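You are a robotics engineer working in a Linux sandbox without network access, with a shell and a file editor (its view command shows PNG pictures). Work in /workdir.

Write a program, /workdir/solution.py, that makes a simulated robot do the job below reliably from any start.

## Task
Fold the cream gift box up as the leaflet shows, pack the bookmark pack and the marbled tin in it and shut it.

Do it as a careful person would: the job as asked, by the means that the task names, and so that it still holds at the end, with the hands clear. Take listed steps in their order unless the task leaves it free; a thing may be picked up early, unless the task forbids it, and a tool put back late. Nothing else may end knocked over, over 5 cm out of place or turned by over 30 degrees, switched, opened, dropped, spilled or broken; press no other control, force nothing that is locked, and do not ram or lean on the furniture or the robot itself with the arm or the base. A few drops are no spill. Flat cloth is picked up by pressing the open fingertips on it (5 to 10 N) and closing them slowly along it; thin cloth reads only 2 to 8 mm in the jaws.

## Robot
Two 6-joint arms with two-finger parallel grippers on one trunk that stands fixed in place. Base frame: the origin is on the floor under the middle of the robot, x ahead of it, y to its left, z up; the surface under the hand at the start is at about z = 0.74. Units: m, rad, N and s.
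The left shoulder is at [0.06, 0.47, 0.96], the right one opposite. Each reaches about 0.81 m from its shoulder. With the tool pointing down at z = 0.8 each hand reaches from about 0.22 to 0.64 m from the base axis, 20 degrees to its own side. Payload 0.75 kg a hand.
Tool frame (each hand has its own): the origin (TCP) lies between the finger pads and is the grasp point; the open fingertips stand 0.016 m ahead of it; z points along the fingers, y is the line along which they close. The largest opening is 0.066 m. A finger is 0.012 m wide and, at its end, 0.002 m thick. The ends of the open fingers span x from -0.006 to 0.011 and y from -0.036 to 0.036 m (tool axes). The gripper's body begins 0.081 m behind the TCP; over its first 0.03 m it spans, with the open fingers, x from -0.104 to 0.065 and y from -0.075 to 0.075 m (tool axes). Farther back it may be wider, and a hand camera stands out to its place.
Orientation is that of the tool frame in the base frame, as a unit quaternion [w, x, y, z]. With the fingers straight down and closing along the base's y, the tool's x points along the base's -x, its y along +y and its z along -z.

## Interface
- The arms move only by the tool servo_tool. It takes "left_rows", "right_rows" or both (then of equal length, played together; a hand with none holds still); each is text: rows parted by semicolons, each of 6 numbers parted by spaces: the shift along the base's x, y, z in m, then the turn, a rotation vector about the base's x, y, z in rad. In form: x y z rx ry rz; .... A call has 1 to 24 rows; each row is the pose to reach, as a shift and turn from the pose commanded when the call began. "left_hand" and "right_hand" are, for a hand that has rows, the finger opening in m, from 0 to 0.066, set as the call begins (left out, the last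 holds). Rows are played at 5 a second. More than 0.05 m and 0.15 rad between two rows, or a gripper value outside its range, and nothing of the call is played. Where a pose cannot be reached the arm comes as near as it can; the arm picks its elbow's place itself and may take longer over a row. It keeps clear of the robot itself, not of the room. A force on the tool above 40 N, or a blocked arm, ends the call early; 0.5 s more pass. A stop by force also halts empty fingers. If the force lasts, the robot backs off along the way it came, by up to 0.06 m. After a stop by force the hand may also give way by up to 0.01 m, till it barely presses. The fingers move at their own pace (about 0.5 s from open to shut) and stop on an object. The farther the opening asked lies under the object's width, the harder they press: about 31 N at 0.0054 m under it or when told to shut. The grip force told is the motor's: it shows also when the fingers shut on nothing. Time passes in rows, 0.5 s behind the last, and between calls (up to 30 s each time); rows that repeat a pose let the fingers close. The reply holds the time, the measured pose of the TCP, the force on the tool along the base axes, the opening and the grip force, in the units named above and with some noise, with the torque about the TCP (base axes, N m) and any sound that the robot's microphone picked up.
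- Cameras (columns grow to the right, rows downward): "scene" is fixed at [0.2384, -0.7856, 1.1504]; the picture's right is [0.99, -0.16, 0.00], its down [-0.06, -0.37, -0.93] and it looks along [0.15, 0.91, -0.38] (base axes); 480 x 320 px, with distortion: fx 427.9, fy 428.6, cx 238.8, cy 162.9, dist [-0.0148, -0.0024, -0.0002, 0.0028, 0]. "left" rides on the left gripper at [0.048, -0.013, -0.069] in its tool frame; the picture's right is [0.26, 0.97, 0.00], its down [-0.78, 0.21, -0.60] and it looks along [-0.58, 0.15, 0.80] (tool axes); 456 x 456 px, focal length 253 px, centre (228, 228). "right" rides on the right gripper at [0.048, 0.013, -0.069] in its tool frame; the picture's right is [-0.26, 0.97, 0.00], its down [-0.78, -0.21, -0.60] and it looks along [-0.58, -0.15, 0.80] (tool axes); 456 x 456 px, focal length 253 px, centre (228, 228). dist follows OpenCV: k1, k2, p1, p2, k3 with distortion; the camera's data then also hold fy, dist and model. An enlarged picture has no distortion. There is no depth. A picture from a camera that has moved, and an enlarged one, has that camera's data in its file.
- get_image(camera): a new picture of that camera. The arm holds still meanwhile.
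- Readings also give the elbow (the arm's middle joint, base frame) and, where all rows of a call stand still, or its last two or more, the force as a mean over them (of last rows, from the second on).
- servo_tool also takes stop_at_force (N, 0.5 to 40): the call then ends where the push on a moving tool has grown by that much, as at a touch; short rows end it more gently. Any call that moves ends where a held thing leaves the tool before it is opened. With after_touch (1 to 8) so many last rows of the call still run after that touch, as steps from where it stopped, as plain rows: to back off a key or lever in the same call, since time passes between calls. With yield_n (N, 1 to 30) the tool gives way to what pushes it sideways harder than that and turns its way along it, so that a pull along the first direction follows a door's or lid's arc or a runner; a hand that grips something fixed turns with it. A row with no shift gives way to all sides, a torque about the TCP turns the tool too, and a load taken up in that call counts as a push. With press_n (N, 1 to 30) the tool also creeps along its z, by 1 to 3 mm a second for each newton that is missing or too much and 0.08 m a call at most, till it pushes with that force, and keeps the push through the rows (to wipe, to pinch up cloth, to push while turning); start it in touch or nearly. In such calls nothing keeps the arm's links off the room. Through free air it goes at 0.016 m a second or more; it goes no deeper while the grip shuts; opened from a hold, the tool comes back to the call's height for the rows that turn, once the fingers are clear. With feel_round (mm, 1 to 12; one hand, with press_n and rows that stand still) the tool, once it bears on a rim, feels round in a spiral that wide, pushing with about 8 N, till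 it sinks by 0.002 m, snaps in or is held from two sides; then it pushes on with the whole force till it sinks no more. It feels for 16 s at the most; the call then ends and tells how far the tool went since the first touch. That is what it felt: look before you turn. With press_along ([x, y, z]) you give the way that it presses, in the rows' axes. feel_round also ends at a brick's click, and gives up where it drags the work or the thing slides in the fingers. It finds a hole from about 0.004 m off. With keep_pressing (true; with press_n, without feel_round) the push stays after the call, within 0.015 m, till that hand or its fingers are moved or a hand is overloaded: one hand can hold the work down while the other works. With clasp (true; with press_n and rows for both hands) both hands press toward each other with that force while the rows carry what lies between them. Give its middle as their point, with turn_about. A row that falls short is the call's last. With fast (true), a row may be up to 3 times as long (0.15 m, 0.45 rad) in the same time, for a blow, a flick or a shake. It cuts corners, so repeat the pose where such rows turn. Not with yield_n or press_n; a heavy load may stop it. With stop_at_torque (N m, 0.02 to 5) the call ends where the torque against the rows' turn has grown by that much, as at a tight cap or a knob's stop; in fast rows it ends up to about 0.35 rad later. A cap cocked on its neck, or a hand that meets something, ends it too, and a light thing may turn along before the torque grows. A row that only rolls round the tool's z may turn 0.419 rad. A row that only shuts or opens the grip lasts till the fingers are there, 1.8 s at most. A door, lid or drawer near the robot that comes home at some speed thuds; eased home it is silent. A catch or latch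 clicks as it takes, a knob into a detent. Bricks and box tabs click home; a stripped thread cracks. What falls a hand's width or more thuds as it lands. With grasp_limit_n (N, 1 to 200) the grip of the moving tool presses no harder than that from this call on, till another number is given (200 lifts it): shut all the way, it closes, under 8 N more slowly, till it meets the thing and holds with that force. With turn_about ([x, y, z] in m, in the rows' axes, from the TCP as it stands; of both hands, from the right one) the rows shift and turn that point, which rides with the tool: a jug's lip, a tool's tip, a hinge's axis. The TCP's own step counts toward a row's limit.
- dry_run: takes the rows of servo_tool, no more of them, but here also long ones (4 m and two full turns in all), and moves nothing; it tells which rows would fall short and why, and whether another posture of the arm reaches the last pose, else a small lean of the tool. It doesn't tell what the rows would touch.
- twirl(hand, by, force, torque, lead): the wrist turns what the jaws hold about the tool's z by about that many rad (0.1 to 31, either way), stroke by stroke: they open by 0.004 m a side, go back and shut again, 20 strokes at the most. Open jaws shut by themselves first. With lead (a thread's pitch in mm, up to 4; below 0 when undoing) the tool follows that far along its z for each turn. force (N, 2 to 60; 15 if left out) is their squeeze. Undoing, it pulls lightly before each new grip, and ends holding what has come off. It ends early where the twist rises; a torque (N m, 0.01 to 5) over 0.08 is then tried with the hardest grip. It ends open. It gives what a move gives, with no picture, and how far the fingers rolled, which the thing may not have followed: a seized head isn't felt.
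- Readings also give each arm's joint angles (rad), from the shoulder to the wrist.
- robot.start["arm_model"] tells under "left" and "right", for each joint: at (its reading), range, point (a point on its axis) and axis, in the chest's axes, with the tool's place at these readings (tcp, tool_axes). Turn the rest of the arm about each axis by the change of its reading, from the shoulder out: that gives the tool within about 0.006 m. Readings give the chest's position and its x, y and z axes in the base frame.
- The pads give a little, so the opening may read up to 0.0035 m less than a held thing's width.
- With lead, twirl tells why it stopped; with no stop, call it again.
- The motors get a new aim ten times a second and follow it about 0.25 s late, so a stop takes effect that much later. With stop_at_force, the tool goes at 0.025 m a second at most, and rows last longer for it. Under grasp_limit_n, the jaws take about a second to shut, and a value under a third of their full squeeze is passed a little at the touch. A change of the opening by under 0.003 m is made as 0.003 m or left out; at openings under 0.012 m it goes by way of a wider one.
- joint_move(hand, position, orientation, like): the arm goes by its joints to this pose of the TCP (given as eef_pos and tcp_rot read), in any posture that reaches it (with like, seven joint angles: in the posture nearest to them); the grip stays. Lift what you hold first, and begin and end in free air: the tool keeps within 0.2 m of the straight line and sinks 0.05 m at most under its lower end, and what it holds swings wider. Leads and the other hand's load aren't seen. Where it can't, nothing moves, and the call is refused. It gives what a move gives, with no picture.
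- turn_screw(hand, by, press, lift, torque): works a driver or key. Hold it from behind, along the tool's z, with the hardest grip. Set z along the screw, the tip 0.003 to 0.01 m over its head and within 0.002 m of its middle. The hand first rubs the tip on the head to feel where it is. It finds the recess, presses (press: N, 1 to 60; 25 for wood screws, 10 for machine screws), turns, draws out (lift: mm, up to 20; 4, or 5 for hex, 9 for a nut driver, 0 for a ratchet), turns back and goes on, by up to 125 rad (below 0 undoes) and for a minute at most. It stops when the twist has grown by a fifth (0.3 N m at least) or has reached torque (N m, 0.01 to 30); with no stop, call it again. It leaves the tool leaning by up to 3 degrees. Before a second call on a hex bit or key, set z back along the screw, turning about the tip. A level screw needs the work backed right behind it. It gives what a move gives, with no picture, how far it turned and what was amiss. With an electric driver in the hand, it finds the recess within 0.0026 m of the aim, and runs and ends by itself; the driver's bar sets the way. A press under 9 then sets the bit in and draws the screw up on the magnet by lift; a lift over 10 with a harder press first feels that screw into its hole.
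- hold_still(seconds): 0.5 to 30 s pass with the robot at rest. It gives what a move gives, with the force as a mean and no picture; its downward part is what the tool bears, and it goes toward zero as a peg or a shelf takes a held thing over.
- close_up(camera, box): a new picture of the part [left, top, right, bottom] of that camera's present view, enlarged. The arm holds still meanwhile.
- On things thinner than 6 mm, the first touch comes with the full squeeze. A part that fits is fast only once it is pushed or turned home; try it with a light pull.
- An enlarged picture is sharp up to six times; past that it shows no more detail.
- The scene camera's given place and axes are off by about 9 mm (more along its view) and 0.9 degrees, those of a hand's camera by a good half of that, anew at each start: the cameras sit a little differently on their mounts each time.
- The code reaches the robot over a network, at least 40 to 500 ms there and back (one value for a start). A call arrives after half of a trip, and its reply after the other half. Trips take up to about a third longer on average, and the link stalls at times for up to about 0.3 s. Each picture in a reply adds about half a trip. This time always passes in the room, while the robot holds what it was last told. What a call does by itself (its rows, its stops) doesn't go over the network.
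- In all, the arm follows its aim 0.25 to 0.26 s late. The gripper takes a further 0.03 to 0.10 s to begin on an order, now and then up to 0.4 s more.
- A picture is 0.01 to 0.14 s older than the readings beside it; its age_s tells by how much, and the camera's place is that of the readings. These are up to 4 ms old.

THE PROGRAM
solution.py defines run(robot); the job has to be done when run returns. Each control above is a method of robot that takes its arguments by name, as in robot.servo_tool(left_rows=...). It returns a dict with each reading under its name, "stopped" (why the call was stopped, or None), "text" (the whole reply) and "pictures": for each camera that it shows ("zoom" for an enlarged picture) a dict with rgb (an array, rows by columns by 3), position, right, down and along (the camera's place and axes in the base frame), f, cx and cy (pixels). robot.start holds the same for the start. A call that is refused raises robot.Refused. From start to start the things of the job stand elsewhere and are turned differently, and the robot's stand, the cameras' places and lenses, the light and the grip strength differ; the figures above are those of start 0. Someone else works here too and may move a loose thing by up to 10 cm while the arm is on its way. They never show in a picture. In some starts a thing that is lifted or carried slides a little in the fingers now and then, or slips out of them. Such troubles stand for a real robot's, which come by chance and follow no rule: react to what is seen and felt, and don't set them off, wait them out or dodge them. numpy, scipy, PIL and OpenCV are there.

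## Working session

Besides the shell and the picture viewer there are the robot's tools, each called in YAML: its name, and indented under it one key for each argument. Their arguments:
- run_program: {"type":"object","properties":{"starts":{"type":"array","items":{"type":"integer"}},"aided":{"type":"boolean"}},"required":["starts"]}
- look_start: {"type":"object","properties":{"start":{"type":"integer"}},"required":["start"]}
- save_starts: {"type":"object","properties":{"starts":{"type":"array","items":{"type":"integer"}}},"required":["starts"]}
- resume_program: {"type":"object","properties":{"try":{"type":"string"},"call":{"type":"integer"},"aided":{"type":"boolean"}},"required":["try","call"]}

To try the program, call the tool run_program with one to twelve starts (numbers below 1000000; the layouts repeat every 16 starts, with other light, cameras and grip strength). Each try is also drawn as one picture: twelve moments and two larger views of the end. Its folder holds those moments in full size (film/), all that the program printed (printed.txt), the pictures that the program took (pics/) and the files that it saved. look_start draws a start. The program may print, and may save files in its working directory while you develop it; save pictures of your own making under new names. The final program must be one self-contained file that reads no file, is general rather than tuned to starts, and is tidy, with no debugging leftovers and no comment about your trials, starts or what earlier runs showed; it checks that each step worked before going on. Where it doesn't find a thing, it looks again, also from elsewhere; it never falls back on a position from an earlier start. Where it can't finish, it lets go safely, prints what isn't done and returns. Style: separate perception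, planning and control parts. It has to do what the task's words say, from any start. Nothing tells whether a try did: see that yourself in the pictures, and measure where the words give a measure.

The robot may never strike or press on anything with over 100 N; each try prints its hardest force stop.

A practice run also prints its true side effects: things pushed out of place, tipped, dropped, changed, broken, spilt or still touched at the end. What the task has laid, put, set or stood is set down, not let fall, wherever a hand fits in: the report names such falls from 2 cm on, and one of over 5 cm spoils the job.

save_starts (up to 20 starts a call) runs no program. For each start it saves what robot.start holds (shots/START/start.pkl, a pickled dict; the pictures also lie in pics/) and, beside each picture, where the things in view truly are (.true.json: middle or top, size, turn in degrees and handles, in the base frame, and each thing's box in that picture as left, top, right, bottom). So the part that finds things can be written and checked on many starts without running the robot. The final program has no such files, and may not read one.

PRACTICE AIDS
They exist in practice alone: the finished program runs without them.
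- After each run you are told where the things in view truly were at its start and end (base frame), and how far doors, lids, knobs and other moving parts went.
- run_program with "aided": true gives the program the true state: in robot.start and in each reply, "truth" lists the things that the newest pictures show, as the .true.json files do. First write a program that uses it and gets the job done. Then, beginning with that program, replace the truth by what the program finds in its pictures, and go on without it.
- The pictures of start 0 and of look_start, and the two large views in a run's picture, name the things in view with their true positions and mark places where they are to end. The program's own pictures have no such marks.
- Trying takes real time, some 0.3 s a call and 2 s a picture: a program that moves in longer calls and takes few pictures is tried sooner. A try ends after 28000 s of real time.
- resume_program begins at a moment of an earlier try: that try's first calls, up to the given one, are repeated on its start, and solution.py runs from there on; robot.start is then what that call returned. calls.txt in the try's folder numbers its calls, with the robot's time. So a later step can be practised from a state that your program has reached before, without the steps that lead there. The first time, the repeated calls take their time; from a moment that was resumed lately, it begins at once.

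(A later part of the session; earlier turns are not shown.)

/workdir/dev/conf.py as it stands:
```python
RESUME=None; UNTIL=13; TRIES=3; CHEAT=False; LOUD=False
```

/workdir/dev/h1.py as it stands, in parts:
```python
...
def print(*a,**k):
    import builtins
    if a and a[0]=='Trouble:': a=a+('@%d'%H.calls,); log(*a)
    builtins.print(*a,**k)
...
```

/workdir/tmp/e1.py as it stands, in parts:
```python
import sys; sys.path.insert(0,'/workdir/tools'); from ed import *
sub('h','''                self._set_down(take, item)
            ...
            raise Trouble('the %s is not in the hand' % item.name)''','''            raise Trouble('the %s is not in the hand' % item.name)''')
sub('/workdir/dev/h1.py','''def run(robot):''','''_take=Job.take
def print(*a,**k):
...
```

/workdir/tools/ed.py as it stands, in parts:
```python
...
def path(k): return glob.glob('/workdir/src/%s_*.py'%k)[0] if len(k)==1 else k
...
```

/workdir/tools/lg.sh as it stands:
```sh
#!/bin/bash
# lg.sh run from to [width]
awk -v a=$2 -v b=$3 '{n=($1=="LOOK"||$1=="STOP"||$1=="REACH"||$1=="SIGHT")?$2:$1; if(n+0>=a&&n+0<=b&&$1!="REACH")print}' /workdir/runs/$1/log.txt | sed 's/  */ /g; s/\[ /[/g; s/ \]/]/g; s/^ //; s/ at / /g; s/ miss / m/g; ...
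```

run_program:
  starts: [28,26,18,16,31,22]
  aided: true

```text
start 28: the program ran to its end; ended at 531 s after 311 calls; force stops 0; side effects: none; picture: runs/063_start28/film.png
truly, at the start (base frame, m): cream gift box middle [0.387, 0.029, 0.741], turned 2.0 degrees; bookmark pack middle [0.295, -0.261, 0.749], turned -161.0 degrees; cream gift box inside top [0.387, 0.031, 0.743], turned 2.0 degrees; marbled tin middle [0.39, -0.251, 0.75], turned 44.0 degrees; cream gift box left side middle [0.272, 0.026, 0.741], turned to 0.0 degrees (shut 90.0, open 0.0); cream gift box left back ear middle [0.269, 0.115, 0.741], turned to 0.0 degrees (shut 90.0, open 0.0); cream gift box back wall middle [0.384, 0.119, 0.741], turned to -0.0 degrees (shut 90.0, open 0.0); cream gift box left front ear middle [0.274, -0.067, 0.741], turned to -0.0 degrees (shut 90.0, open 0.0); cream gift box left lid wing middle [0.277, 0.204, 0.741], turned to 0.0 degrees (shut 90.0, open 0.0); cream gift box front wall middle [0.389, -0.061, 0.741], turned to -0.0 degrees (shut 90.0, open 0.0); cream gift box wall top middle [0.39, -0.088, 0.741], turned to -0.0 degrees (shut 90.0, open 0.0); cream gift box lid middle [0.382, 0.204, 0.741], turned to -0.0 degrees (shut 90.0, open 0.0); cream gift box inner wall middle [0.391, -0.115, 0.741], turned to 0.0 degrees (shut 90.0, open 0.0); cream gift box right side middle [0.502, 0.032, 0.741], turned to 0.0 degrees (shut 90.0, open 0.0); cream gift box right back ear middle [0.499, 0.122, 0.741], turned to 0.0 degrees (shut 90.0, open 0.0); cream gift box right front ear middle [0.504, -0.06, 0.741], turned to -0.0 degrees (shut 90.0, open 0.0)
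truly, at the end (base frame, m): cream gift box middle [0.402, -0.001, 0.742], turned 1.0 degrees; bookmark pack middle [0.295, -0.261, 0.749], turned -161.0 degrees; cream gift box inside top [0.402, 0.001, 0.743], turned 1.0 degrees; marbled tin middle [0.39, -0.251, 0.75], turned 44.0 degrees; cream gift box inner wall middle [0.404, -0.078, 0.795], turned to 69.5 degrees (shut 90.0, open 0.0); cream gift box wall top middle [0.405, -0.098, 0.781], turned to 32.0 degrees (shut 90.0, open 0.0); cream gift box front wall middle [0.404, -0.083, 0.76], turned to 50.9 degrees (shut 90.0, open 0.0); cream gift box right front ear middle [0.469, -0.066, 0.768], turned to 82.8 degrees (shut 90.0, open 0.0); cream gift box left front ear middle [0.339, -0.07, 0.768], turned to 82.4 degrees (shut 90.0, open 0.0); cream gift box lid flap middle [0.396, 0.254, 0.749], turned to 0.8 degrees (shut 90.0, open 0.0); cream gift box right side middle [0.496, 0.001, 0.765], turned to 84.4 degrees (shut 90.0, open 0.0); cream gift box left lid wing middle [0.293, 0.174, 0.745], turned to 0.4 degrees (shut 90.0, open 0.0); cream gift box left side middle [0.308, -0.004, 0.765], turned to 83.9 degrees (shut 90.0, open 0.0); cream gift box lid middle [0.398, 0.174, 0.744], turned to 2.8 degrees (shut 90.0, open 0.0); cream gift box right back ear middle [0.468, 0.065, 0.767], turned to 88.0 degrees (shut 90.0, open 0.0); cream gift box left back ear middle [0.333, 0.062, 0.768], turned to 85.3 degrees (shut 90.0, open 0.0)
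truly, parts that move: cream gift box left side turns from 90 (shut) to 0 (open) degrees: 0 at the start, 0 to 147.7 on the way, 83.9 at the end; cream gift box left back ear turns from 90 (shut) to 0 (open) degrees: 0 at the start, -30.6 to 161 on the way, 85.3 at the end; cream gift box back wall turns from 90 (shut) to 0 (open) degrees: -0 at the start, -6.7 to 3.2 on the way, 2.8 at the end; cream gift box left front ear turns from 90 (shut) to 0 (open) degrees: -0 at the start, -30.6 to 135 on the way, 82.4 at the end; cream gift box left lid wing turns from 90 (shut) to 0 (open) degrees: 0 at the start, 0 to 0.4 on the way, 0.4 at the end; cream gift box front wall turns from 90 (shut) to 0 (open) degrees: -0 at the start, -0.4 to 91.7 on the way, 50.9 at the end; cream gift box wall top turns from 90 (shut) to 0 (open) degrees: -0 at the start, -0.1 to 60.6 on the way, 32 at the end; cream gift box lid turns from 90 (shut) to 0 (open) degrees: -0 at the start, -0.3 to 17.8 on the way, 2.8 at the end
0 things @0-48 t76 [385.8  30.4   2.1] 
1 room @48-48 t76 [385.8  30.4   2.1] 
2 ready @48-82 t141 [394.  118.1   4.4] 
STOP 114 row 4 (left hand): the held thing left the tool; the commanded pose i
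STOP 153 row 1 (left hand): the held thing left the tool; the commanded pose i
3 up @82-161 t268 [382.3 118.7   6.1] ns=83 nfe=-15 nbe=-15 fs=85 ffe=-9 fbe=-9
4 wall @161-189 t308 [371.2 154.5   5. ] ri=8 in=3 ns=83 nfe=-15 nbe=-15 fs=84 ffe=-9 fbe=-9
STOP 198 row 4 (left hand): the held thing left the tool; the commanded pose i
STOP 201 row 5 (left hand): the held thing left the tool; the commanded pose i
STOP 216 row 3 (left hand): the held thing left the tool; the commanded pose i
STOP 220 row 5 (left hand): the held thing left the tool; the commanded pose i
5 in @189-228 t381 [371.2 154.9   5.1] ri=8 ns=84 nbe=90 fs=85 ffe=-9 fbe=89
STOP 251 row 3 (right hand): the held thing left the tool; the commanded pose 
STOP 253 row 4 (right hand): the held thing left the tool; the commanded pose 
STOP 266 row 4 (right hand): the held thing left the tool; the commanded pose 
6 in @228-276 t467 [397.1  15.    1.6] ri=8 in=3 ns=84 nfe=72 nbe=90 fs=82 ffe=72 fbe=88
: print(*a,file=f)
                                   ~~~~~^^^^^^^^^^^
  File "solution.py", line 2174, in print
    if a and a[0]=='Trouble:': a=a+('@%d'%H.calls,); log(*a)
                                                     ~~~^^^^
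  File "solution.py", line 2109, in log
    with open('log.txt','a') as f: print(*a,file=f)
                                   ~~~~~^^^^^^^^^^^
  File "solution.py", line 2174, in print
    if a and a[0]=='Trouble:': a=a+('@%d'%H.calls,); log(*a)
                                                     ~~~^^^^
  File "solution.py", line 2109, in log
    with open('log.txt','a') as f: print(*a,file=f)
                                   ~~~~~^^^^^^^^^^^
  File "solution.py", line 2174, in print
    if a and a[0]=='Trouble:': a=a+('@%d'%H.calls,); log(*a)
                                                     ~~~^^^^
RecursionError: maximum recursion depth exceeded

start 26: the program ran to its end; ended at 562 s after 365 calls; force stops 0; side effects: keepsake back is still touched; picture: runs/063_start26/film.png
truly, at the start (base frame, m): cream gift box middle [0.504, 0.131, 0.741], turned 164.0 degrees; bookmark pack middle [0.597, -0.312, 0.749], turned -127.0 degrees; cream gift box inside top [0.504, 0.129, 0.743], turned 164.0 degrees; marbled tin middle [0.619, -0.211, 0.75], turned 50.0 degrees; cream gift box right back ear middle [0.369, 0.077, 0.741], turned to 0.0 degrees (shut 90.0, open 0.0); cream gift box right side middle [0.394, 0.163, 0.741], turned to 0.0 degrees (shut 90.0, open 0.0); cream gift box right lid wing middle [0.354, -0.011, 0.741], turned to 0.0 degrees (shut 90.0, open 0.0); cream gift box right front ear middle [0.42, 0.252, 0.741], turned to -0.0 degrees (shut 90.0, open 0.0); cream gift box back wall middle [0.479, 0.044, 0.741], turned to -0.0 degrees (shut 90.0, open 0.0); cream gift box lid middle [0.456, -0.037, 0.741], turned to -0.0 degrees (shut 90.0, open 0.0); cream gift box front wall middle [0.53, 0.218, 0.741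], turned to -0.0 degrees (shut 90.0, open 0.0); cream gift box wall top middle [0.537, 0.243, 0.741], turned to -0.0 degrees (shut 90.0, open 0.0); cream gift box lid flap middle [0.433, -0.115, 0.741], turned to 0.0 degrees (shut 90.0, open 0.0); cream gift box inner wall middle [0.544, 0.269, 0.741], turned to 0.0 degrees (shut 90.0, open 0.0); cream gift box left back ear middle [0.59, 0.013, 0.741], turned to 0.0 degrees (shut 90.0, open 0.0); cream gift box left side middle [0.615, 0.099, 0.741], turned to 0.0 degrees (shut 90.0, open 0.0)
truly, at the end (base frame, m): cream gift box middle [0.423, -0.001, 0.741], turned -3.0 degrees; bookmark pack middle [0.597, -0.312, 0.749], turned -127.0 degrees; cream gift box inside top [0.423, 0.001, 0.743], turned -3.0 degrees; marbled tin middle [0.619, -0.211, 0.75], turned 50.0 degrees; cream gift box back wall middle [0.427, 0.089, 0.741], turned to -0.1 degrees (shut 90.0, open 0.0); cream gift box lid middle [0.431, 0.174, 0.742], turned to 0.5 degrees (shut 90.0, open 0.0); cream gift box left front ear middle [0.349, -0.064, 0.773], turned to 84.1 degrees (shut 90.0, open 0.0); cream gift box right back ear middle [0.494, 0.06, 0.768], turned to 87.7 degrees (shut 90.0, open 0.0); cream gift box left back ear middle [0.353, 0.065, 0.772], turned to 90.3 degrees (shut 90.0, open 0.0); cream gift box front wall middle [0.419, -0.091, 0.742], turned to 0.0 degrees (shut 90.0, open 0.0); cream gift box wall top middle [0.418, -0.118, 0.742], turned to 12.5 degrees (shut 90.0, open 0.0); cream gift box inner wall middle [0.417, -0.143, 0.749], turned to 1.6 degrees (shut 90.0, open 0.0); cream gift box left side middle [0.324, 0.004, 0.764], turned to 71.7 degrees (shut 90.0, open 0.0); cream gift box right lid wing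 middle [0.536, 0.172, 0.742], turned to 0.5 degrees (shut 90.0, open 0.0); cream gift box left lid wing middle [0.327, 0.182, 0.742], turned to 0.4 degrees (shut 90.0, open 0.0); cream gift box lid flap middle [0.435, 0.255, 0.742], turned to 0.3 degrees (shut 90.0, open 0.0)
truly, parts that move: cream gift box right back ear turns from 90 (shut) to 0 (open) degrees: 0 at the start, -25.4 to 158.6 on the way, 87.7 at the end; cream gift box right side turns from 90 (shut) to 0 (open) degrees: 0 at the start, 0 to 145.3 on the way, 84 at the end; cream gift box right lid wing turns from 90 (shut) to 0 (open) degrees: 0 at the start, 0 to 0.5 on the way, 0.5 at the end; cream gift box right front ear turns from 90 (shut) to 0 (open) degrees: -0 at the start, -25.4 to 0.4 on the way, -7.8 at the end; cream gift box back wall turns from 90 (shut) to 0 (open) degrees: -0 at the start, -0.6 to 0.2 on the way, -0.1 at the end; cream gift box lid turns from 90 (shut) to 0 (open) degrees: -0 at the start, -0.2 to 0.5 on the way, 0.5 at the end; cream gift box front wall turns from 90 (shut) to 0 (open) degrees: -0 at the start, -2 to 0.8 on the way, 0 at the end; cream gift box wall top turns from 90 (shut) to 0 (open) degrees: -0 at the start, -0.3 to 36.1 on the way, 12.5 at the end
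0 things @0-47 t70 [497.7 131.2 163.8] 
1 room @47-47 t70 [497.7 131.2 163.8] 
2 ready @47-120 t194 [441.3 153.9   2.8] 
STOP 212 row 2 (left hand): the held thing left the tool; the commanded pose i
3 up @120-221 t333 [430.7 170.4   2.7] ns=83 nfe=-6 nbe=-6 fs=84 ffe=-8 fbe=-8
4 wall @221-240 t360 [423.8 182.4   1.8] ri=14 ns=83 nfe=-6 nbe=-6 fs=84 ffe=-8 fbe=-8
STOP 267 row 3 (left hand): the held thing left the tool; the commanded pose i
STOP 280 row 7 (left hand): the held thing left the tool; the commanded pose i
5 in @240-288 t445 [426.8 111.5  -2.6] ri=12 ns=84 nbe=91 fs=84 ffe=-8 fbe=88
STOP 325 row 4 (right hand): the held thing left the tool; the commanded pose 
: print(*a,file=f)
                                   ~~~~~^^^^^^^^^^^
  File "solution.py", line 2174, in print
    if a and a[0]=='Trouble:': a=a+('@%d'%H.calls,); log(*a)
                                                     ~~~^^^^
  File "solution.py", line 2109, in log
    with open('log.txt','a') as f: print(*a,file=f)
                                   ~~~~~^^^^^^^^^^^
  File "solution.py", line 2174, in print
    if a and a[0]=='Trouble:': a=a+('@%d'%H.calls,); log(*a)
                                                     ~~~^^^^
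  File "solution.py", line 2109, in log
    with open('log.txt','a') as f: print(*a,file=f)
                                   ~~~~~^^^^^^^^^^^
  File "solution.py", line 2174, in print
    if a and a[0]=='Trouble:': a=a+('@%d'%H.calls,); log(*a)
                                                     ~~~^^^^
RecursionError: maximum recursion depth exceeded

start 18: the program ran to its end; ended at 472 s after 314 calls; force stops 0; side effects: keepsake back is still touched; keepsake left front ear is still touched; picture: runs/063_start18/film.png
truly, at the start (base frame, m): cream gift box middle [0.523, 0.286, 0.741], turned -48.0 degrees; bookmark pack middle [0.488, 0.033, 0.749], turned 137.0 degrees; cream gift box inside top [0.524, 0.287, 0.743], turned -48.0 degrees; marbled tin middle [0.349, 0.045, 0.75], turned -93.0 degrees; cream gift box left front ear middle [0.377, 0.309, 0.741], turned to -0.0 degrees (shut 90.0, open 0.0); cream gift box left side middle [0.445, 0.371, 0.741], turned to 0.0 degrees (shut 90.0, open 0.0); cream gift box front wall middle [0.456, 0.225, 0.741], turned to -0.0 degrees (shut 90.0, open 0.0); cream gift box wall top middle [0.436, 0.207, 0.741], turned to -0.0 degrees (shut 90.0, open 0.0); cream gift box inner wall middle [0.416, 0.189, 0.741], turned to 0.0 degrees (shut 90.0, open 0.0); cream gift box left back ear middle [0.512, 0.431, 0.741], turned to 0.0 degrees (shut 90.0, open 0.0); cream gift box back wall middle [0.589, 0.346, 0.741], turned to -0.0 degrees (shut 90.0, open 0.0); cream gift box right front ear middle [0.531, 0.138, 0.741], turned to -0.0 degrees (shut 90.0, open 0.0); cream gift box left lid wing middle [0.585, 0.483, 0.741], turned to 0.0 degrees (shut 90.0, open 0.0); cream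 gift box right side middle [0.6, 0.2, 0.741], turned to 0.0 degrees (shut 90.0, open 0.0); cream gift box lid middle [0.653, 0.403, 0.741], turned to -0.0 degrees (shut 90.0, open 0.0)
truly, at the end (base frame, m): cream gift box middle [0.439, 0.037, 0.742], turned 17.0 degrees; bookmark pack middle [0.407, -0.289, 0.749], turned 87.0 degrees; cream gift box inside top [0.439, 0.039, 0.743], turned 17.0 degrees; cream gift box left front ear middle [0.378, -0.078, 0.765], turned to 1.6 degrees (shut 90.0, open 0.0); cream gift box back wall middle [0.413, 0.124, 0.742], turned to -0.2 degrees (shut 90.0, open 0.0); cream gift box lid middle [0.389, 0.205, 0.742], turned to 0.3 degrees (shut 90.0, open 0.0); cream gift box right back ear middle [0.486, 0.118, 0.768], turned to 87.6 degrees (shut 90.0, open 0.0); cream gift box left back ear middle [0.358, 0.079, 0.766], turned to 90.0 degrees (shut 90.0, open 0.0); cream gift box wall top middle [0.473, -0.075, 0.743], turned to 14.5 degrees (shut 90.0, open 0.0); cream gift box front wall middle [0.465, -0.05, 0.742], turned to 0.2 degrees (shut 90.0, open 0.0); cream gift box inner wall middle [0.48, -0.1, 0.749], turned to -0.8 degrees (shut 90.0, open 0.0); cream gift box left side middle [0.351, 0.011, 0.765], turned to 87.4 degrees (shut 90.0, open 0.0); cream gift box right lid wing middle [0.489, 0.238, 0.742], turned to 0.1 degrees (shut 90.0, open 0.0); cream gift box left lid wing middle [0.288, 0.178, 0.742], turned to 0.2 degrees (shut 90.0, open 0.0); cream gift box right side middle [0.53, 0.064, 0.765], turned to 83.2 degrees (shut 90.0, open 0.0); cream gift box lid flap middle [0.366, 0.282, 0.742], turned to 0.1 degrees (shut 90.0, open 0.0)
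truly, parts that move: cream gift box left front ear turns from 90 (shut) to 0 (open) degrees: -0 at the start, -22.7 to 1.6 on the way, 1.6 at the end; cream gift box left side turns from 90 (shut) to 0 (open) degrees: 0 at the start, -0.1 to 144.3 on the way, 87.4 at the end; cream gift box front wall turns from 90 (shut) to 0 (open) degrees: -0 at the start, -0.2 to 0.6 on the way, 0.2 at the end; cream gift box wall top turns from 90 (shut) to 0 (open) degrees: -0 at the start, -0.2 to 39.4 on the way, 14.5 at the end; cream gift box inner wall turns from 90 (shut) to 0 (open) degrees: 0 at the start, -1.1 to 13.8 on the way, -0.8 at the end; cream gift box left back ear turns from 90 (shut) to 0 (open) degrees: 0 at the start, -22.7 to 161.6 on the way, 90 at the end; cream gift box back wall turns from 90 (shut) to 0 (open) degrees: -0 at the start, -0.4 to 0.2 on the way, -0.2 at the end; cream gift box right front ear turns from 90 (shut) to 0 (open) degrees: -0 at the start, -26.1 to 0.3 on the way, -8.4 at the end
0 things @0-47 t71 [521.3 280.3 -48.2] 
1 room @47-66 t106 [521.3 280.3 -48.2] 
2 ready @66-128 t199 [396.9 133.2   0.6] 
STOP 204 row 2 (left hand): the held thing left the tool; the commanded pose i
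3 up @128-213 t320 [397.  131.8   2.1] ns=83 nfe=-7 nbe=-7 fs=84 ffe=-8 fbe=-8
4 wall @213-241 t356 [386.3 153.3   0.9] ri=15 ns=83 nfe=-7 nbe=-7 fs=84 ffe=-8 fbe=-8
STOP 261 row 4 (left hand): the held thing left the tool; the commanded pose i
STOP 264 row 4 (left hand): the held thing left the tool; the commanded pose i
STOP 277 row 7 (left hand): the held thing left the tool; the commanded pose i
5 in @241-285 t435 [388.2 155.5   0.8] ri=15 ns=84 nbe=90 fs=83 ffe=-8 fbe=88
STOP 314 row 12 (right hand): the arm was blocked; the commanded pose is now t
: print(*a,file=f)
                                   ~~~~~^^^^^^^^^^^
  File "solution.py", line 2174, in print
    if a and a[0]=='Trouble:': a=a+('@%d'%H.calls,); log(*a)
                                                     ~~~^^^^
  File "solution.py", line 2109, in log
    with open('log.txt','a') as f: print(*a,file=f)
                                   ~~~~~^^^^^^^^^^^
  File "solution.py", line 2174, in print
    if a and a[0]=='Trouble:': a=a+('@%d'%H.calls,); log(*a)
                                                     ~~~^^^^
  File "solution.py", line 2109, in log
    with open('log.txt','a') as f: print(*a,file=f)
                                   ~~~~~^^^^^^^^^^^
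  File "solution.py", line 2174, in print
    if a and a[0]=='Trouble:': a=a+('@%d'%H.calls,); log(*a)
                                                     ~~~^^^^
RecursionError: maximum recursion depth exceeded

start 16: the program ran to its end; ended at 556 s after 342 calls; force stops 0; side effects: none; picture: runs/063_start16/film.png
truly, at the start (base frame, m): cream gift box middle [0.37, 0.105, 0.741], turned -176.0 degrees; bookmark pack middle [0.539, -0.246, 0.749], turned 161.0 degrees; cream gift box inside top [0.37, 0.104, 0.743], turned -176.0 degrees; marbled tin middle [0.386, -0.243, 0.75], turned 3.0 degrees; cream gift box back wall middle [0.377, 0.015, 0.741], turned to -0.0 degrees (shut 90.0, open 0.0); cream gift box lid flap middle [0.388, -0.15, 0.741], turned to 0.0 degrees (shut 90.0, open 0.0); cream gift box right side middle [0.255, 0.097, 0.741], turned to 0.0 degrees (shut 90.0, open 0.0); cream gift box right back ear middle [0.262, 0.008, 0.741], turned to 0.0 degrees (shut 90.0, open 0.0); cream gift box front wall middle [0.364, 0.195, 0.741], turned to -0.0 degrees (shut 90.0, open 0.0); cream gift box lid middle [0.383, -0.07, 0.741], turned to -0.0 degrees (shut 90.0, open 0.0); cream gift box left side middle [0.485, 0.113, 0.741], turned to 0.0 degrees (shut 90.0, open 0.0); cream gift box left back ear middle [0.491, 0.024, 0.741], turned to 0.0 degrees (shut 90.0, open 0.0); cream gift box wall top middle [0.362, 0.222, 0.741], turned to -0.0 degrees (shut 90.0, open 0.0); cream gift box right front ear middle [0.249, 0.189, 0.741], turned to -0.0 degrees (shut 90.0, open 0.0); cream gift box right lid wing middle [0.279, -0.08, 0.741], turned to 0.0 degrees (shut 90.0, open 0.0); cream gift box inner wall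 middle [0.36, 0.248, 0.741], turned to 0.0 degrees (shut 90.0, open 0.0)
truly, at the end (base frame, m): cream gift box middle [0.399, 0.009, 0.742], turned -2.0 degrees; bookmark pack middle [0.539, -0.246, 0.749], turned 161.0 degrees; cream gift box inside top [0.399, 0.01, 0.743], turned -2.0 degrees; marbled tin middle [0.386, -0.243, 0.75], turned 3.0 degrees; cream gift box wall top middle [0.397, -0.055, 0.79], turned to 70.1 degrees (shut 90.0, open 0.0); cream gift box inner wall middle [0.397, -0.051, 0.768], turned to 107.7 degrees (shut 90.0, open 0.0); cream gift box front wall middle [0.397, -0.058, 0.765], turned to 89.7 degrees (shut 90.0, open 0.0); cream gift box left front ear middle [0.335, -0.053, 0.765], turned to 89.6 degrees (shut 90.0, open 0.0); cream gift box right front ear middle [0.46, -0.057, 0.766], turned to 89.6 degrees (shut 90.0, open 0.0); cream gift box left side middle [0.308, 0.012, 0.765], turned to 89.3 degrees (shut 90.0, open 0.0); cream gift box right side middle [0.492, 0.005, 0.765], turned to 88.3 degrees (shut 90.0, open 0.0); cream gift box left back ear middle [0.336, 0.076, 0.765], turned to 85.2 degrees (shut 90.0, open 0.0); cream gift box right back ear middle [0.467, 0.071, 0.766], turned to 87.5 degrees (shut 90.0, open 0.0); cream gift box back wall middle [0.402, 0.099, 0.742], turned to -0.2 degrees (shut 90.0, open 0.0); cream gift box lid flap middle [0.408, 0.264, 0.742], turned to 0.3 degrees (shut 90.0, open 0.0); cream gift box left lid wing middle [0.301, 0.19, 0.742], turned to 0.3 degrees (shut 90.0, open 0.0)
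truly, parts that move: cream gift box back wall turns from 90 (shut) to 0 (open) degrees: -0 at the start, -0.9 to 0.4 on the way, -0.2 at the end; cream gift box lid flap turns from 90 (shut) to 0 (open) degrees: 0 at the start, 0 to 0.4 on the way, 0.3 at the end; cream gift box right side turns from 90 (shut) to 0 (open) degrees: 0 at the start, 0 to 143.7 on the way, 88.3 at the end; cream gift box right back ear turns from 90 (shut) to 0 (open) degrees: 0 at the start, -20.7 to 156.8 on the way, 87.5 at the end; cream gift box front wall turns from 90 (shut) to 0 (open) degrees: -0 at the start, -0.5 to 90.5 on the way, 89.7 at the end; cream gift box lid turns from 90 (shut) to 0 (open) degrees: -0 at the start, -0.2 to 0.8 on the way, 0.2 at the end; cream gift box left side turns from 90 (shut) to 0 (open) degrees: 0 at the start, 0 to 147.4 on the way, 89.3 at the end; cream gift box left back ear turns from 90 (shut) to 0 (open) degrees: 0 at the start, -30.7 to 163 on the way, 85.2 at the end
0 things @0-47 t69 [ 366.7  106.6 -175.5] 
1 room @47-47 t69 [ 366.7  106.6 -175.5] 
REACH 58 left  1 (row 1: the arm would meet the robot's body; short by 0.01 m and 0
REACH 59 left  1 (row 1: the arm would meet the robot's body; short by 0.012 m and 
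2 ready @47-112 t184 [392.  140.5  -1.3] 
3 up @112-198 t310 [392.2 148.6   0.5] ns=85 nbe=-12 fs=83 ffe=-5 fbe=-5
4 wall @198-217 t336 [383.9 168.    0.3] ri=6 ns=84 nfe=-12 nbe=-12 fs=83 ffe=-5 fbe=-5
STOP 235 row 4 (left hand): the held thing left the tool; the commanded pose i
STOP 250 row 5 (left hand): the held thing left the tool; the commanded pose i
5 in @217-258 t407 [397.2  23.   -2.1] ri=7 ns=86 nbe=92 fs=84 ffe=-5 fbe=88
STOP 277 row 3 (right hand): the held thing left the tool; the commanded pose 
STOP 279 row 4 (right hand): the held thing left the tool; the commanded pose 
STOP 294 row 4 (right hand): the held thing left the tool; the commanded pose 
6 in @258-302 t478 [396.5   9.7  -0.9] ri=7 ns=86 nfe=74 nbe=92 fs=84 ffe=69 fbe=88
: print(*a,file=f)
                                   ~~~~~^^^^^^^^^^^
  File "solution.py", line 2174, in print
    if a and a[0]=='Trouble:': a=a+('@%d'%H.calls,); log(*a)
                                                     ~~~^^^^
  File "solution.py", line 2109, in log
    with open('log.txt','a') as f: print(*a,file=f)
                                   ~~~~~^^^^^^^^^^^
  File "solution.py", line 2174, in print
    if a and a[0]=='Trouble:': a=a+('@%d'%H.calls,); log(*a)
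                                                     ~~~^^^^
  File "solution.py", line 2109, in log
    with open('log.txt','a') as f: print(*a,file=f)
                                   ~~~~~^^^^^^^^^^^
  File "solution.py", line 2174, in print
    if a and a[0]=='Trouble:': a=a+('@%d'%H.calls,); log(*a)
                                                     ~~~^^^^
RecursionError: maximum recursion depth exceeded

start 31: the program ran to its end; ended at 95 s after 58 calls; force stops 1, the hardest at 40 N; side effects: keepsake inner is still touched; picture: runs/063_start31/film.png
truly, at the start (base frame, m): cream gift box middle [0.318, -0.036, 0.741], turned -26.0 degrees; bookmark pack middle [0.537, -0.243, 0.749], turned -124.0 degrees; cream gift box inside top [0.319, -0.034, 0.743], turned -26.0 degrees; marbled tin middle [0.398, -0.278, 0.75], turned -24.0 degrees; cream gift box left back ear middle [0.254, 0.095, 0.741], turned to 0.0 degrees (shut 90.0, open 0.0); cream gift box back wall middle [0.357, 0.046, 0.741], turned to -0.0 degrees (shut 90.0, open 0.0); cream gift box left side middle [0.214, 0.014, 0.741], turned to 0.0 degrees (shut 90.0, open 0.0); cream gift box right front ear middle [0.382, -0.169, 0.741], turned to -0.0 degrees (shut 90.0, open 0.0); cream gift box left lid wing middle [0.301, 0.17, 0.741], turned to 0.0 degrees (shut 90.0, open 0.0); cream gift box lid middle [0.394, 0.122, 0.741], turned to -0.0 degrees (shut 90.0, open 0.0); cream gift box inner wall middle [0.256, -0.165, 0.741], turned to 0.0 degrees (shut 90.0, open 0.0); cream gift box front wall middle [0.279, -0.117, 0.741], turned to -0.0 degrees (shut 90.0, open 0.0); cream gift box wall top middle [0.267, -0.141, 0.741], turned to -0.0 degrees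 (shut 90.0, open 0.0); cream gift box right back ear middle [0.461, -0.005, 0.741], turned to 0.0 degrees (shut 90.0, open 0.0); cream gift box right side middle [0.422, -0.085, 0.741], turned to 0.0 degrees (shut 90.0, open 0.0); cream gift box lid flap middle [0.429, 0.195, 0.741], turned to 0.0 degrees (shut 90.0, open 0.0)
truly, at the end (base frame, m): cream gift box middle [0.321, -0.028, 0.742], turned -24.0 degrees; bookmark pack middle [0.537, -0.243, 0.749], turned -124.0 degrees; marbled tin middle [0.398, -0.278, 0.75], turned -24.0 degrees; cream gift box inner wall middle [0.262, -0.159, 0.741], turned to 0.1 degrees (shut 90.0, open 0.0); cream gift box left lid wing middle [0.297, 0.177, 0.742], turned to 0.1 degrees (shut 90.0, open 0.0); cream gift box wall top middle [0.273, -0.135, 0.741], turned to -0.0 degrees (shut 90.0, open 0.0); cream gift box lid middle [0.392, 0.132, 0.741], turned to 0.0 degrees (shut 90.0, open 0.0); cream gift box lid flap middle [0.425, 0.205, 0.742], turned to 0.1 degrees (shut 90.0, open 0.0); cream gift box front wall middle [0.284, -0.111, 0.742], turned to -0.0 degrees (shut 90.0, open 0.0); cream gift box right front ear middle [0.388, -0.159, 0.742], turned to 0.0 degrees (shut 90.0, open 0.0); cream gift box back wall middle [0.357, 0.054, 0.742], turned to -0.0 degrees (shut 90.0, open 0.0); cream gift box left back ear middle [0.252, 0.1, 0.742], turned to 0.0 degrees (shut 90.0, open 0.0); cream gift box right side middle [0.426, -0.075, 0.742], turned to 0.0 degrees (shut 90.0, open 0.0); cream gift box right lid wing middle [0.488, 0.092, 0.742], turned to 0.1 degrees (shut 90.0, open 0.0); cream gift box right back ear middle [0.462, 0.007, 0.742], turned to 0.1 degrees (shut 90.0, open 0.0); cream gift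 box left side middle [0.215, 0.019, 0.742], turned to 0.0 degrees (shut 90.0, open 0.0)
truly, parts that move: cream gift box left back ear turns from 90 (shut) to 0 (open) degrees: 0 at the start, 0 to 0 on the way, 0 at the end; cream gift box back wall turns from 90 (shut) to 0 (open) degrees: -0 at the start, -0 to -0 on the way, -0 at the end; cream gift box left side turns from 90 (shut) to 0 (open) degrees: 0 at the start, 0 to 0 on the way, 0 at the end; cream gift box right front ear turns from 90 (shut) to 0 (open) degrees: -0 at the start, -0 to -0 on the way, 0 at the end; cream gift box left lid wing turns from 90 (shut) to 0 (open) degrees: 0 at the start, 0 to 0.1 on the way, 0.1 at the end; cream gift box lid turns from 90 (shut) to 0 (open) degrees: -0 at the start, -0 to -0 on the way, 0 at the end; cream gift box inner wall turns from 90 (shut) to 0 (open) degrees: 0 at the start, 0 to 0.1 on the way, 0.1 at the end; cream gift box front wall turns from 90 (shut) to 0 (open) degrees: -0 at the start, -0 to -0 on the way, -0 at the end
0 things @0-49 t77 [319.9 -34.3 -25.6] 
1 room @49-49 t77 [319.9 -34.3 -25.6] 
STOP 58 row 3 (right hand): the force on the tool passed its limit at 40 N (t
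: print(*a,file=f)
                                   ~~~~~^^^^^^^^^^^
  File "solution.py", line 2174, in print
    if a and a[0]=='Trouble:': a=a+('@%d'%H.calls,); log(*a)
                                                     ~~~^^^^
  File "solution.py", line 2109, in log
    with open('log.txt','a') as f: print(*a,file=f)
                                   ~~~~~^^^^^^^^^^^
  File "solution.py", line 2174, in print
    if a and a[0]=='Trouble:': a=a+('@%d'%H.calls,); log(*a)
                                                     ~~~^^^^
  File "solution.py", line 2109, in log
    with open('log.txt','a') as f: print(*a,file=f)
                                   ~~~~~^^^^^^^^^^^
  File "solution.py", line 2174, in print
    if a and a[0]=='Trouble:': a=a+('@%d'%H.calls,); log(*a)
                                                     ~~~^^^^
RecursionError: maximum recursion depth exceeded

start 22: the program ran to its end; ended at 335 s after 229 calls; force stops 1, the hardest at 40 N; side effects: keepsake is still touched; picture: runs/063_start22/film.png
truly, at the start (base frame, m): cream gift box middle [0.478, 0.05, 0.741], turned -28.0 degrees; bookmark pack middle [0.583, -0.241, 0.749], turned 134.0 degrees; cream gift box inside top [0.479, 0.051, 0.743], turned -28.0 degrees; marbled tin middle [0.423, -0.223, 0.75], turned -40.0 degrees; cream gift box left side middle [0.376, 0.104, 0.741], turned to 0.0 degrees (shut 90.0, open 0.0); cream gift box left front ear middle [0.333, 0.022, 0.742], turned to 0.0 degrees (shut 90.0, open 0.0); cream gift box left back ear middle [0.419, 0.183, 0.741], turned to 0.0 degrees (shut 90.0, open 0.0); cream gift box front wall middle [0.435, -0.03, 0.742], turned to 0.0 degrees (shut 90.0, open 0.0); cream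 gift box wall top middle [0.423, -0.054, 0.742], turned to -0.0 degrees (shut 90.0, open 0.0); cream gift box back wall middle [0.52, 0.129, 0.741], turned to 0.0 degrees (shut 90.0, open 0.0); cream gift box inner wall middle [0.41, -0.077, 0.742], turned to -0.0 degrees (shut 90.0, open 0.0); cream gift box left lid wing middle [0.47, 0.256, 0.741], turned to 0.0 degrees (shut 90.0, open 0.0); cream gift box lid middle [0.56, 0.204, 0.741], turned to 0.0 degrees (shut 90.0, open 0.0); cream gift box right side middle [0.58, -0.005, 0.741], turned to -0.0 degrees (shut 90.0, open 0.0); cream gift box right front ear middle [0.536, -0.086, 0.741], turned to -0.0 degrees (shut 90.0, open 0.0); cream gift box right back ear middle [0.622, 0.075, 0.741], turned to 0.0 degrees (shut 90.0, open 0.0)
truly, at the end (base frame, m): cream gift box middle [0.36, 0.147, 0.741], turned -6.0 degrees; bookmark pack middle [0.583, -0.241, 0.749], turned 134.0 degrees; cream gift box inside top [0.36, 0.149, 0.743], turned -6.0 degrees; marbled tin middle [0.423, -0.223, 0.75], turned -40.0 degrees; cream gift box back wall middle [0.369, 0.237, 0.742], turned to 0.1 degrees (shut 90.0, open 0.0); cream gift box left side middle [0.266, 0.157, 0.765], turned to 83.6 degrees (shut 90.0, open 0.0); cream gift box right side middle [0.454, 0.137, 0.765], turned to 82.4 degrees (shut 90.0, open 0.0); cream gift box front wall middle [0.351, 0.057, 0.742], turned to 0.1 degrees (shut 90.0, open 0.0); cream gift box left back ear middle [0.272, 0.246, 0.764], turned to -9.1 degrees (shut 90.0, open 0.0); cream gift box right back ear middle [0.465, 0.226, 0.765], turned to -3.7 degrees (shut 90.0, open 0.0); cream gift box wall top middle [0.348, 0.031, 0.742], turned to 8.9 degrees (shut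 90.0, open 0.0); cream gift box left front ear middle [0.252, 0.066, 0.764], turned to -9.2 degrees (shut 90.0, open 0.0); cream gift box right front ear middle [0.446, 0.045, 0.765], turned to -3.8 degrees (shut 90.0, open 0.0); cream gift box inner wall middle [0.345, 0.005, 0.747], turned to 1.1 degrees (shut 90.0, open 0.0); cream gift box lid middle [0.378, 0.321, 0.742], turned to -0.1 degrees (shut 90.0, open 0.0); cream gift box left lid wing middle [0.275, 0.335, 0.742], turned to 0.3 degrees (shut 90.0, open 0.0)
truly, parts that move: cream gift box left side turns from 90 (shut) to 0 (open) degrees: 0 at the start, 0 to 145.5 on the way, 83.6 at the end; cream gift box left front ear turns from 90 (shut) to 0 (open) degrees: 0 at the start, -26 to 0.3 on the way, -9.2 at the end; cream gift box left back ear turns from 90 (shut) to 0 (open) degrees: 0 at the start, -26 to 0.4 on the way, -9.1 at the end; cream gift box front wall turns from 90 (shut) to 0 (open) degrees: 0 at the start, -0.2 to 0.6 on the way, 0.1 at the end; cream gift box wall top turns from 90 (shut) to 0 (open) degrees: -0 at the start, -0.2 to 30.6 on the way, 8.9 at the end; cream gift box back wall turns from 90 (shut) to 0 (open) degrees: 0 at the start, -0.1 to 0.2 on the way, 0.1 at the end; cream gift box inner wall turns from 90 (shut) to 0 (open) degrees: -0 at the start, -0.5 to 16.7 on the way, 1.1 at the end; cream gift box left lid wing turns from 90 (shut) to 0 (open) degrees: 0 at the start, 0 to 0.3 on the way, 0.3 at the end
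0 things @0-47 t72 [482.1  47.9 -28.3] 
1 room @47-47 t72 [482.1  47.9 -28.3] 
2 ready @47-102 t156 [391.  127.   -4.3] 
3 up @102-205 t300 [357.1 151.4  -4.9] ns=84 nfe=-9 nbe=-9 fs=83 ffe=-4 fbe=-4
4 wall @205-224 t327 [351.1 170.4  -6.2] ri=9 ns=84 nfe=-9 nbe=-9 fs=82 ffe=-4 fbe=-4
STOP 229 row 4 (left hand): the force on the tool passed its limit at 40 N (th
: print(*a,file=f)
                                   ~~~~~^^^^^^^^^^^
  File "solution.py", line 2174, in print
    if a and a[0]=='Trouble:': a=a+('@%d'%H.calls,); log(*a)
                                                     ~~~^^^^
  File "solution.py", line 2109, in log
    with open('log.txt','a') as f: print(*a,file=f)
                                   ~~~~~^^^^^^^^^^^
  File "solution.py", line 2174, in print
    if a and a[0]=='Trouble:': a=a+('@%d'%H.calls,); log(*a)
                                                     ~~~^^^^
  File "solution.py", line 2109, in log
    with open('log.txt','a') as f: print(*a,file=f)
                                   ~~~~~^^^^^^^^^^^
  File "solution.py", line 2174, in print
    if a and a[0]=='Trouble:': a=a+('@%d'%H.calls,); log(*a)
                                                     ~~~^^^^
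RecursionError: maximum recursion depth exceeded
```

```bash
cd /workdir; python3 - <<'EOF'
import sys; sys.path.insert(0,'/workdir/tools'); from ed import *
sub('/workdir/dev/h1.py',"as f: print(*a,file=f)","as f: f.write(' '.join(map(str,a))+'\\n')")
EOF
for s in 28 26 18 16 31 22; do echo $s; grep Trouble runs/063_start$s/log.txt | head -1 | cut -c1-150; done; echo; tools/lg.sh 063_start31 50 58 200; echo; tools/lg.sh 063_start22 223 229 200; echo;  tools/lg.sh 063_start18 286 314 170
```

```text
28
    if a and a[0]=='Trouble:': a=a+('@%d'%H.calls,); log(*a)
26
    if a and a[0]=='Trouble:': a=a+('@%d'%H.calls,); log(*a)
18
    if a and a[0]=='Trouble:': a=a+('@%d'%H.calls,); log(*a)
16
    if a and a[0]=='Trouble:': a=a+('@%d'%H.calls,); log(*a)
31
    if a and a[0]=='Trouble:': a=a+('@%d'%H.calls,); log(*a)
22
    if a and a[0]=='Trouble:': a=a+('@%d'%H.calls,); log(*a)

50 t85 R n5 [108.9 -207.5 224.4] m[-2.2 0.7 2.4] w65.9 F[5. 8. 2.] | 
51 t86 R n3 [108.6 -208. 199.7] m[-2.4 0.2 -0.3] w65.9 F[1. 1. 5.] | 
52 t88 L n4 [-58.3 209.3 94.3] m[1.7 -0.7 -0.7] w65.9 F[-7. 3. 1.] | 
53 t89 L n3 [-59.3 209.6 72.] m[0.7 -0.4 -1.] w65.9 F[2. -1. 3.] | 
LOOK 54 l box ok=1 q=0.80 n=88 tries=1 cpu0.2 spot [319.8 -34.3 -25.7] d[-0. -0.1 -0.1] bias [-0.2 0.1 0.1] err [1.7 1.2 -0.]
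55 t91 R n4 [58.3 -140.7 94.4] m[-1.7 -0.7 -1.5] w65.9 F[1. 1. 4.] | 
56 t92 R n3 [59. -140.7 73.4] m[-1. -0.7 -0.6] w65.9 F[-0. 2. 4.] | 
57 t94 L n5 [-60.6 210.1 2.1] m[-0.6 0.1 -0.9] w15.9 F[-1. 1. 13.] R n5 [56.8 -141.9 5.] m[-3.2 -1.9 1.] w15.4 F[-4. -3. 20.] | 
58 t95 L n13 [-64.1 214.4 4.3] m[93.2 -136.4 1.3] w16.2 F[-7. 3. 2.] R n13 [59.8 -132.4 5.2] m[-42.7 -219.7 1.3] w15.7 F[2. 10. -2.] | 
STOP 58 row 3 (right hand): the force on the tool passed its limit 40 N (t

223 t327 L n3 [-0.7 -136.3 73.4] m[-0.7 -0.3 0.9] w63.9 F[-0. 0. 3.] | ri=9 ns=84 nfe=-9 nbe=-9 fs=82 ffe=-4 fbe=-4
LOOK 224 l box ok=1 q=0.81 n=101 tries=1 cpu0.9 spot [351.1 170.4 -6.2] d[-2.1 10.2 -0.7] bias [0.1 -0.7 -0.4] err [3.9 -2.1 -0.1] ri=11/9~3 ns=85/84~2 nfe=-8/-9~1 nbe=-6/-9~5 fs=85/82~1 ffe=-4/-4~1 f
225 t330 L n5 [-0.1 12.4 94.6] m[-0.1 -2.6 -1.] w63.9 F[7. -6. -2.] | ri=9 ns=84 nfe=-9 nbe=-9 fs=82 ffe=-4 fbe=-4
226 t331 L n3 [-1.4 13.9 72.7] m[-1.4 -1.1 -0.9] w63.9 F[1. -1. 4.] | ri=9 ns=84 nfe=-9 nbe=-9 fs=82 ffe=-4 fbe=-4
LOOK 227 l box ok=1 q=0.75 n=106 tries=1 cpu0.6 spot [351.2 171.1 -6.2] d[0.1 0.7 0.] bias [-0.1 -0.2 -0.1] err [4. -1.4 -0.] ri=11/9~2 ns=85/84~2 nfe=-8/-9~1 nbe=-6/-9~5 fs=84/82~1 ffe=-4/-4~1 fbe=-6
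228 t333 L n5 [-1.2 15. 3.9] m[-1.2 0. 0.3] w43.9 F[-2. 1. 12.] | ri=9 ns=84 nfe=-9 nbe=-9 fs=82 ffe=-4 fbe=-4
229 t335 L n11 [13.5 -9.7 3.9] m[-41.1 131.3 0.3] w43.8 F[7. -7. -0.] | ri=9 ns=84 nfe=-9 nbe=-9 fs=82 ffe=-4 fbe=-4
STOP 229 row 4 (left hand): the force on the tool passed its limit 40 N (th

286 t437 L n3 [-0.5 15. 95.] m[-0.5 0. -0.7] w66.0 F[8. -6. -5.] | ri=15 ns=84 nfe=-7 nbe=90 fs=83 ffe=-8 fbe=88
287 t438 L n3 [-0.3 16.2 73.] m[-0.3 1.2 -0.6] w66.0 F[1. -1. 4.] | ri=15 ns=84 nfe=-7 nbe=90 fs=83 ffe=-8 fbe=88
LOOK 288 l box ok=1 q=0.86 n=125 tries=1 cpu0.2 spot [387.5 154.3 1.] d[-0.7 -1.2 0.2] bias [0.3 0.7 0.2] err [-1.3 -3. -0.2] ri=15/15~2 ns=84/84~2 nfe=-6/-7~1 nbe=90/90~
289 t440 L n5 [-2.4 14.7 3.5] m[-2.4 -0.3 -0.1] w43.9 F[-2. 2. 10.] | ri=15 ns=84 nfe=-7 nbe=90 fs=83 ffe=-8 fbe=88
290 t443 L n10 [6.6 -120.1 3.8] m[5.8 9.2 0.2] w43.7 F[-5. 8. 8.] | ri=15 ns=83 nfe=-7 nbe=90 fs=83 ffe=-8 fbe=88
291 t444 L n2 [5.5 -125.9 3.9] m[4.6 3.4 0.3] w43.9 F[-4. 13. 11.] | ri=15 ns=83 nfe=-7 nbe=90 fs=83 ffe=-8 fbe=88
292 t445 L n2 [-0.8 14.8 13.] m[-0.8 -0.2 -2.6] w43.9 F[8. -11. -6.] | ri=15 ns=83 nfe=-7 nbe=90 fs=83 ffe=-8 fbe=88
293 t446 L n3 [-0.5 14.4 100.7] m[-0.5 -0.6 -2.9] w66.0 F[0. -1. -5.] | ri=15 ns=83 nfe=-7 nbe=90 fs=83 ffe=-8 fbe=88
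LOOK 294 l box ok=1 q=0.82 n=149 tries=1 cpu0.2 spot [400.2 21.5 0.8] d[9.4 11.5 0.1] bias [-0.7 -0.7 -0.5] err [-4.6 -4. -0.1] ri=15/15~1 ns=84/83~2 nfe=-6/-7~1 nbe=90/9
295 t447 L n2 [-1.2 13.6 92.7] m[-1.2 -1.4 -3.] w66.0 F[9. -13. -2.] | ri=15 ns=83 nfe=-7 nbe=90 fs=83 ffe=-8 fbe=88
296 t448 L n3 [-1.1 13. 74.7] m[-1.1 -2. 1.1] w66.0 F[1. -2. 4.] | ri=15 ns=83 nfe=-7 nbe=90 fs=83 ffe=-8 fbe=88
LOOK 297 l box ok=1 q=0.87 n=123 tries=1 cpu0.2 spot [400.9 22.2 0.9] d[0.7 0.7 0.] bias [-0.4 -0.2 -0.2] err [-3.9 -3.3 -0.1] ri=15/15~1 ns=84/83~2 nfe=-6/-7~1 nbe=90/90
298 t450 L n5 [-1. 14.7 3.8] m[-1. -0.3 0.1] w43.9 F[1. -2. 10.] | ri=15 ns=83 nfe=-7 nbe=90 fs=83 ffe=-8 fbe=88
299 t451 L n1 [-1.2 14.5 3.6] m[9.1 11.5 -0.] w43.7 F[-4. 13. 12.] | ri=15 ns=83 nfe=-7 nbe=90 fs=83 ffe=-8 fbe=88
300 t452 L n2 [-5.6 6. 3.4] m[4.6 3. -0.2] w43.7 F[-4. 12. 11.] | ri=15 ns=83 nfe=-7 nbe=90 fs=83 ffe=-8 fbe=88
301 t453 L n2 [0.8 16.4 12.2] m[0.8 1.4 -3.4] w43.9 F[6. -9. -7.] | ri=15 ns=83 nfe=-7 nbe=90 fs=83 ffe=-8 fbe=88
302 t454 L n3 [1.5 14.7 99.8] m[1.5 -0.3 -3.8] w66.0 F[1. -1. -6.] | ri=15 ns=83 nfe=-7 nbe=90 fs=83 ffe=-8 fbe=88
LOOK 303 l box ok=1 q=0.82 n=145 tries=1 cpu0.3 spot [396.8 12.7 0.8] d[6. 2.7 -0.] bias [-0.4 -0.1 0.] err [-3.9 -3.8 -0.1] ri=15/15~1 ns=84/83~2 nfe=-6/-7~1 nbe=90/90~2
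304 t456 L n6 [-63.4 257. 222.5] m[-0.3 -1.2 0.5] w66.0 F[8. -6. 0.] | ri=15 nfe=-7 nbe=90 ffe=-8 fbe=88
305 t458 L n3 [-63.5 256.9 198.9] m[-0.4 -1.3 -1.1] w66.0 F[0. -1. 5.] | ri=15 nfe=-7 nbe=90 ffe=-8 fbe=88
306 t460 R n8 [-97.4 -106. 98.1] m[-1.8 -1. 1.1] w40.0 F[-5. -7. 2.] | ri=15 ns=83 nfe=-7 nbe=90 fs=83 ffe=-8
307 t461 R n3 [-96.5 -105.1 76.6] m[-0.9 -0.1 1.6] w40.0 F[1. 1. 4.] | ri=15 ns=83 nfe=-7 nbe=90 fs=83 ffe=-8
LOOK 308 r box ok=1 q=0.62 n=65 tries=1 cpu0.3 spot [397.5 12.6 0.5] d[0.7 -0.1 -0.3] bias [-0.3 0. 0.5] err [-3.2 -3.9 -0.4] ri=15/15~2 ns=84/83~1 nfe=-6/-7~0 nbe=90/90~
309 t464 L n12 [-1.6 105.8 39.9] m[-1.6 -0.2 0.9] w59.8 F[-6. 4. 3.] | ri=15 ns=83 nfe=-7 nbe=90 fs=83 fbe=88
310 t466 L n3 [-1.5 105.6 17.] m[-1.5 -0.4 0.] w59.8 F[-6. 4. 5.] | ri=15 ns=83 nfe=-7 nbe=90 fbe=88
311 t467 L n4 [0.8 105.7 6.3] m[0.8 -0.3 1.3] w59.8 F[-5. 5. 20.] | ri=15 ns=83 nfe=-7 nbe=90 fbe=88
312 t468 R n3 [-103.6 -101.7 31.5] m[-2.8 3.3 1.5] w29.9 F[1. 2. 4.] | ri=15 ns=83 nfe=-7 nbe=90 fbe=88
313 t469 R n3 [-98.5 -103.3 30.9] m[-1.3 1.7 0.9] w4.8 F[-4. -5. 3.] | ri=15 ns=83 nfe=-7 nbe=90 fbe=88
314 t472 R n16 [-20.6 -101.5 30.8] m[34.5 -59.3 0.8] w11.7 F[11. 9. -1.] | ri=14 ns=87 nfe=2 nbe=90 fs=83 fbe=88
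STOP 314 row 12 (right hand): the arm was blocked; the commanded pose is now t
```

```bash
cd /workdir; ls runs/063_start22 | grep -v look | head -20; grep -n "^229\|^ *229" runs/063_start22/calls.txt | cut -c1-900; grep -n "^58\|^ *58" runs/063_start31/calls.txt | cut -c1-1500; tools/lg.sh 063_start22 103 223 130 | grep -v "^[0-9]* t" | cut -c1-110 | head -40
```

```text
calls.txt
ck00.pkl
ck01.pkl
ck02.pkl
ck03.pkl
ck04.pkl
ck05.pkl
film
film.png
log.txt
pics
printed.txt
solution.py
229:229 334.6 s servo_tool
58:58 95.3 s servo_tool
LOOK 105 l box ok=1 q=0.88 n=94 tries=1 cpu0.2 spot [390.9 126.6 -4.7] d[-0.1 -0.4 -0.3] bias [0.1 0.2 0.5] er
LOOK 113 l box ok=1 q=0.64 n=104 tries=1 cpu0.5 spot [397.1 123.5 -4.5] d[6.1 -3.1 0.2] bias [-0.4 0.2 -0.1] e
LOOK 121 l box ok=0 q=0.53 n=101 tries=1 cpu0.6 spot [402.3 124.7 -1.] d[5.2 1.2 3.5] bias [-0.4 0.2 -0.1] err
LOOK 124 l box ok=1 q=0.94 n=198 tries=1 cpu0.5 spot [409.2 123. -3.7] d[12.1 -0.5 0.7] bias [-0.8 0.1 -0.8] e
LOOK 134 l box ok=1 q=0.78 n=93 tries=1 cpu0.5 spot [418.6 120.2 -3.5] d[9.4 -2.8 0.2] bias [-0.6 0.2 -0.3] er
LOOK 137 l box ok=1 q=0.78 n=91 tries=1 cpu0.2 spot [418.8 120.3 -3.1] d[0.2 0.2 0.4] bias [-0.2 0. -0.2] err 
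LOOK 143 l box ok=1 q=0.75 n=129 tries=1 cpu0.2 spot [389.6 138.9 -4.4] d[3. -1.2 -0.8] bias [-0.3 0.2 -0.3] e
LOOK 146 l box ok=1 q=0.71 n=95 tries=1 cpu0.2 spot [390.2 138.9 -4.7] d[0.5 -0. -0.3] bias [-0.2 0. 0.] err [
LOOK 154 l box ok=1 q=0.66 n=102 tries=1 cpu0.5 spot [396.6 135.6 -4.4] d[6.4 -3.3 0.2] bias [-0.4 0.3 -0.5] e
LOOK 166 l box ok=1 q=0.79 n=110 tries=1 cpu0.8 spot [399. 134.3 -4.2] d[2.4 -1.3 0.2] bias [-0.1 0. 0.2] err 
LOOK 169 l box ok=1 q=0.90 n=80 tries=1 cpu0.4 spot [399.4 132.9 -3.9] d[0.4 -1.4 0.3] bias [-0.2 0.6 0.8] err
LOOK 177 l box ok=1 q=0.75 n=99 tries=1 cpu0.8 spot [389.3 136.7 -4.] d[-10.1 3.9 -0.1] bias [0.7 -0.3 1.1] er
LOOK 185 l box ok=1 q=0.78 n=92 tries=1 cpu0.8 spot [374.1 143.4 -4.3] d[-15.2 6.7 -0.3] bias [1. -0.5 0.7] er
LOOK 193 l box ok=1 q=0.78 n=83 tries=1 cpu0.7 spot [361.3 147.8 -4.4] d[-12.8 4.4 -0.1] bias [0.8 -0.3 0.7] e
LOOK 205 l box ok=1 q=0.73 n=75 tries=1 cpu1.0 spot [357.1 151.4 -4.9] d[-4.2 3.7 -0.5] bias [0.3 -0.3 0.5] er
LOOK 208 l box ok=1 q=0.81 n=89 tries=1 cpu0.6 spot [355.8 152.5 -4.7] d[-1.3 1.1 0.2] bias [0.6 -0.2 -0.1] er
LOOK 216 l box ok=1 q=0.81 n=100 tries=1 cpu0.9 spot [353.2 160.2 -5.5] d[-2.6 7.7 -0.8] bias [0.1 -0.5 -0.4] 
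```

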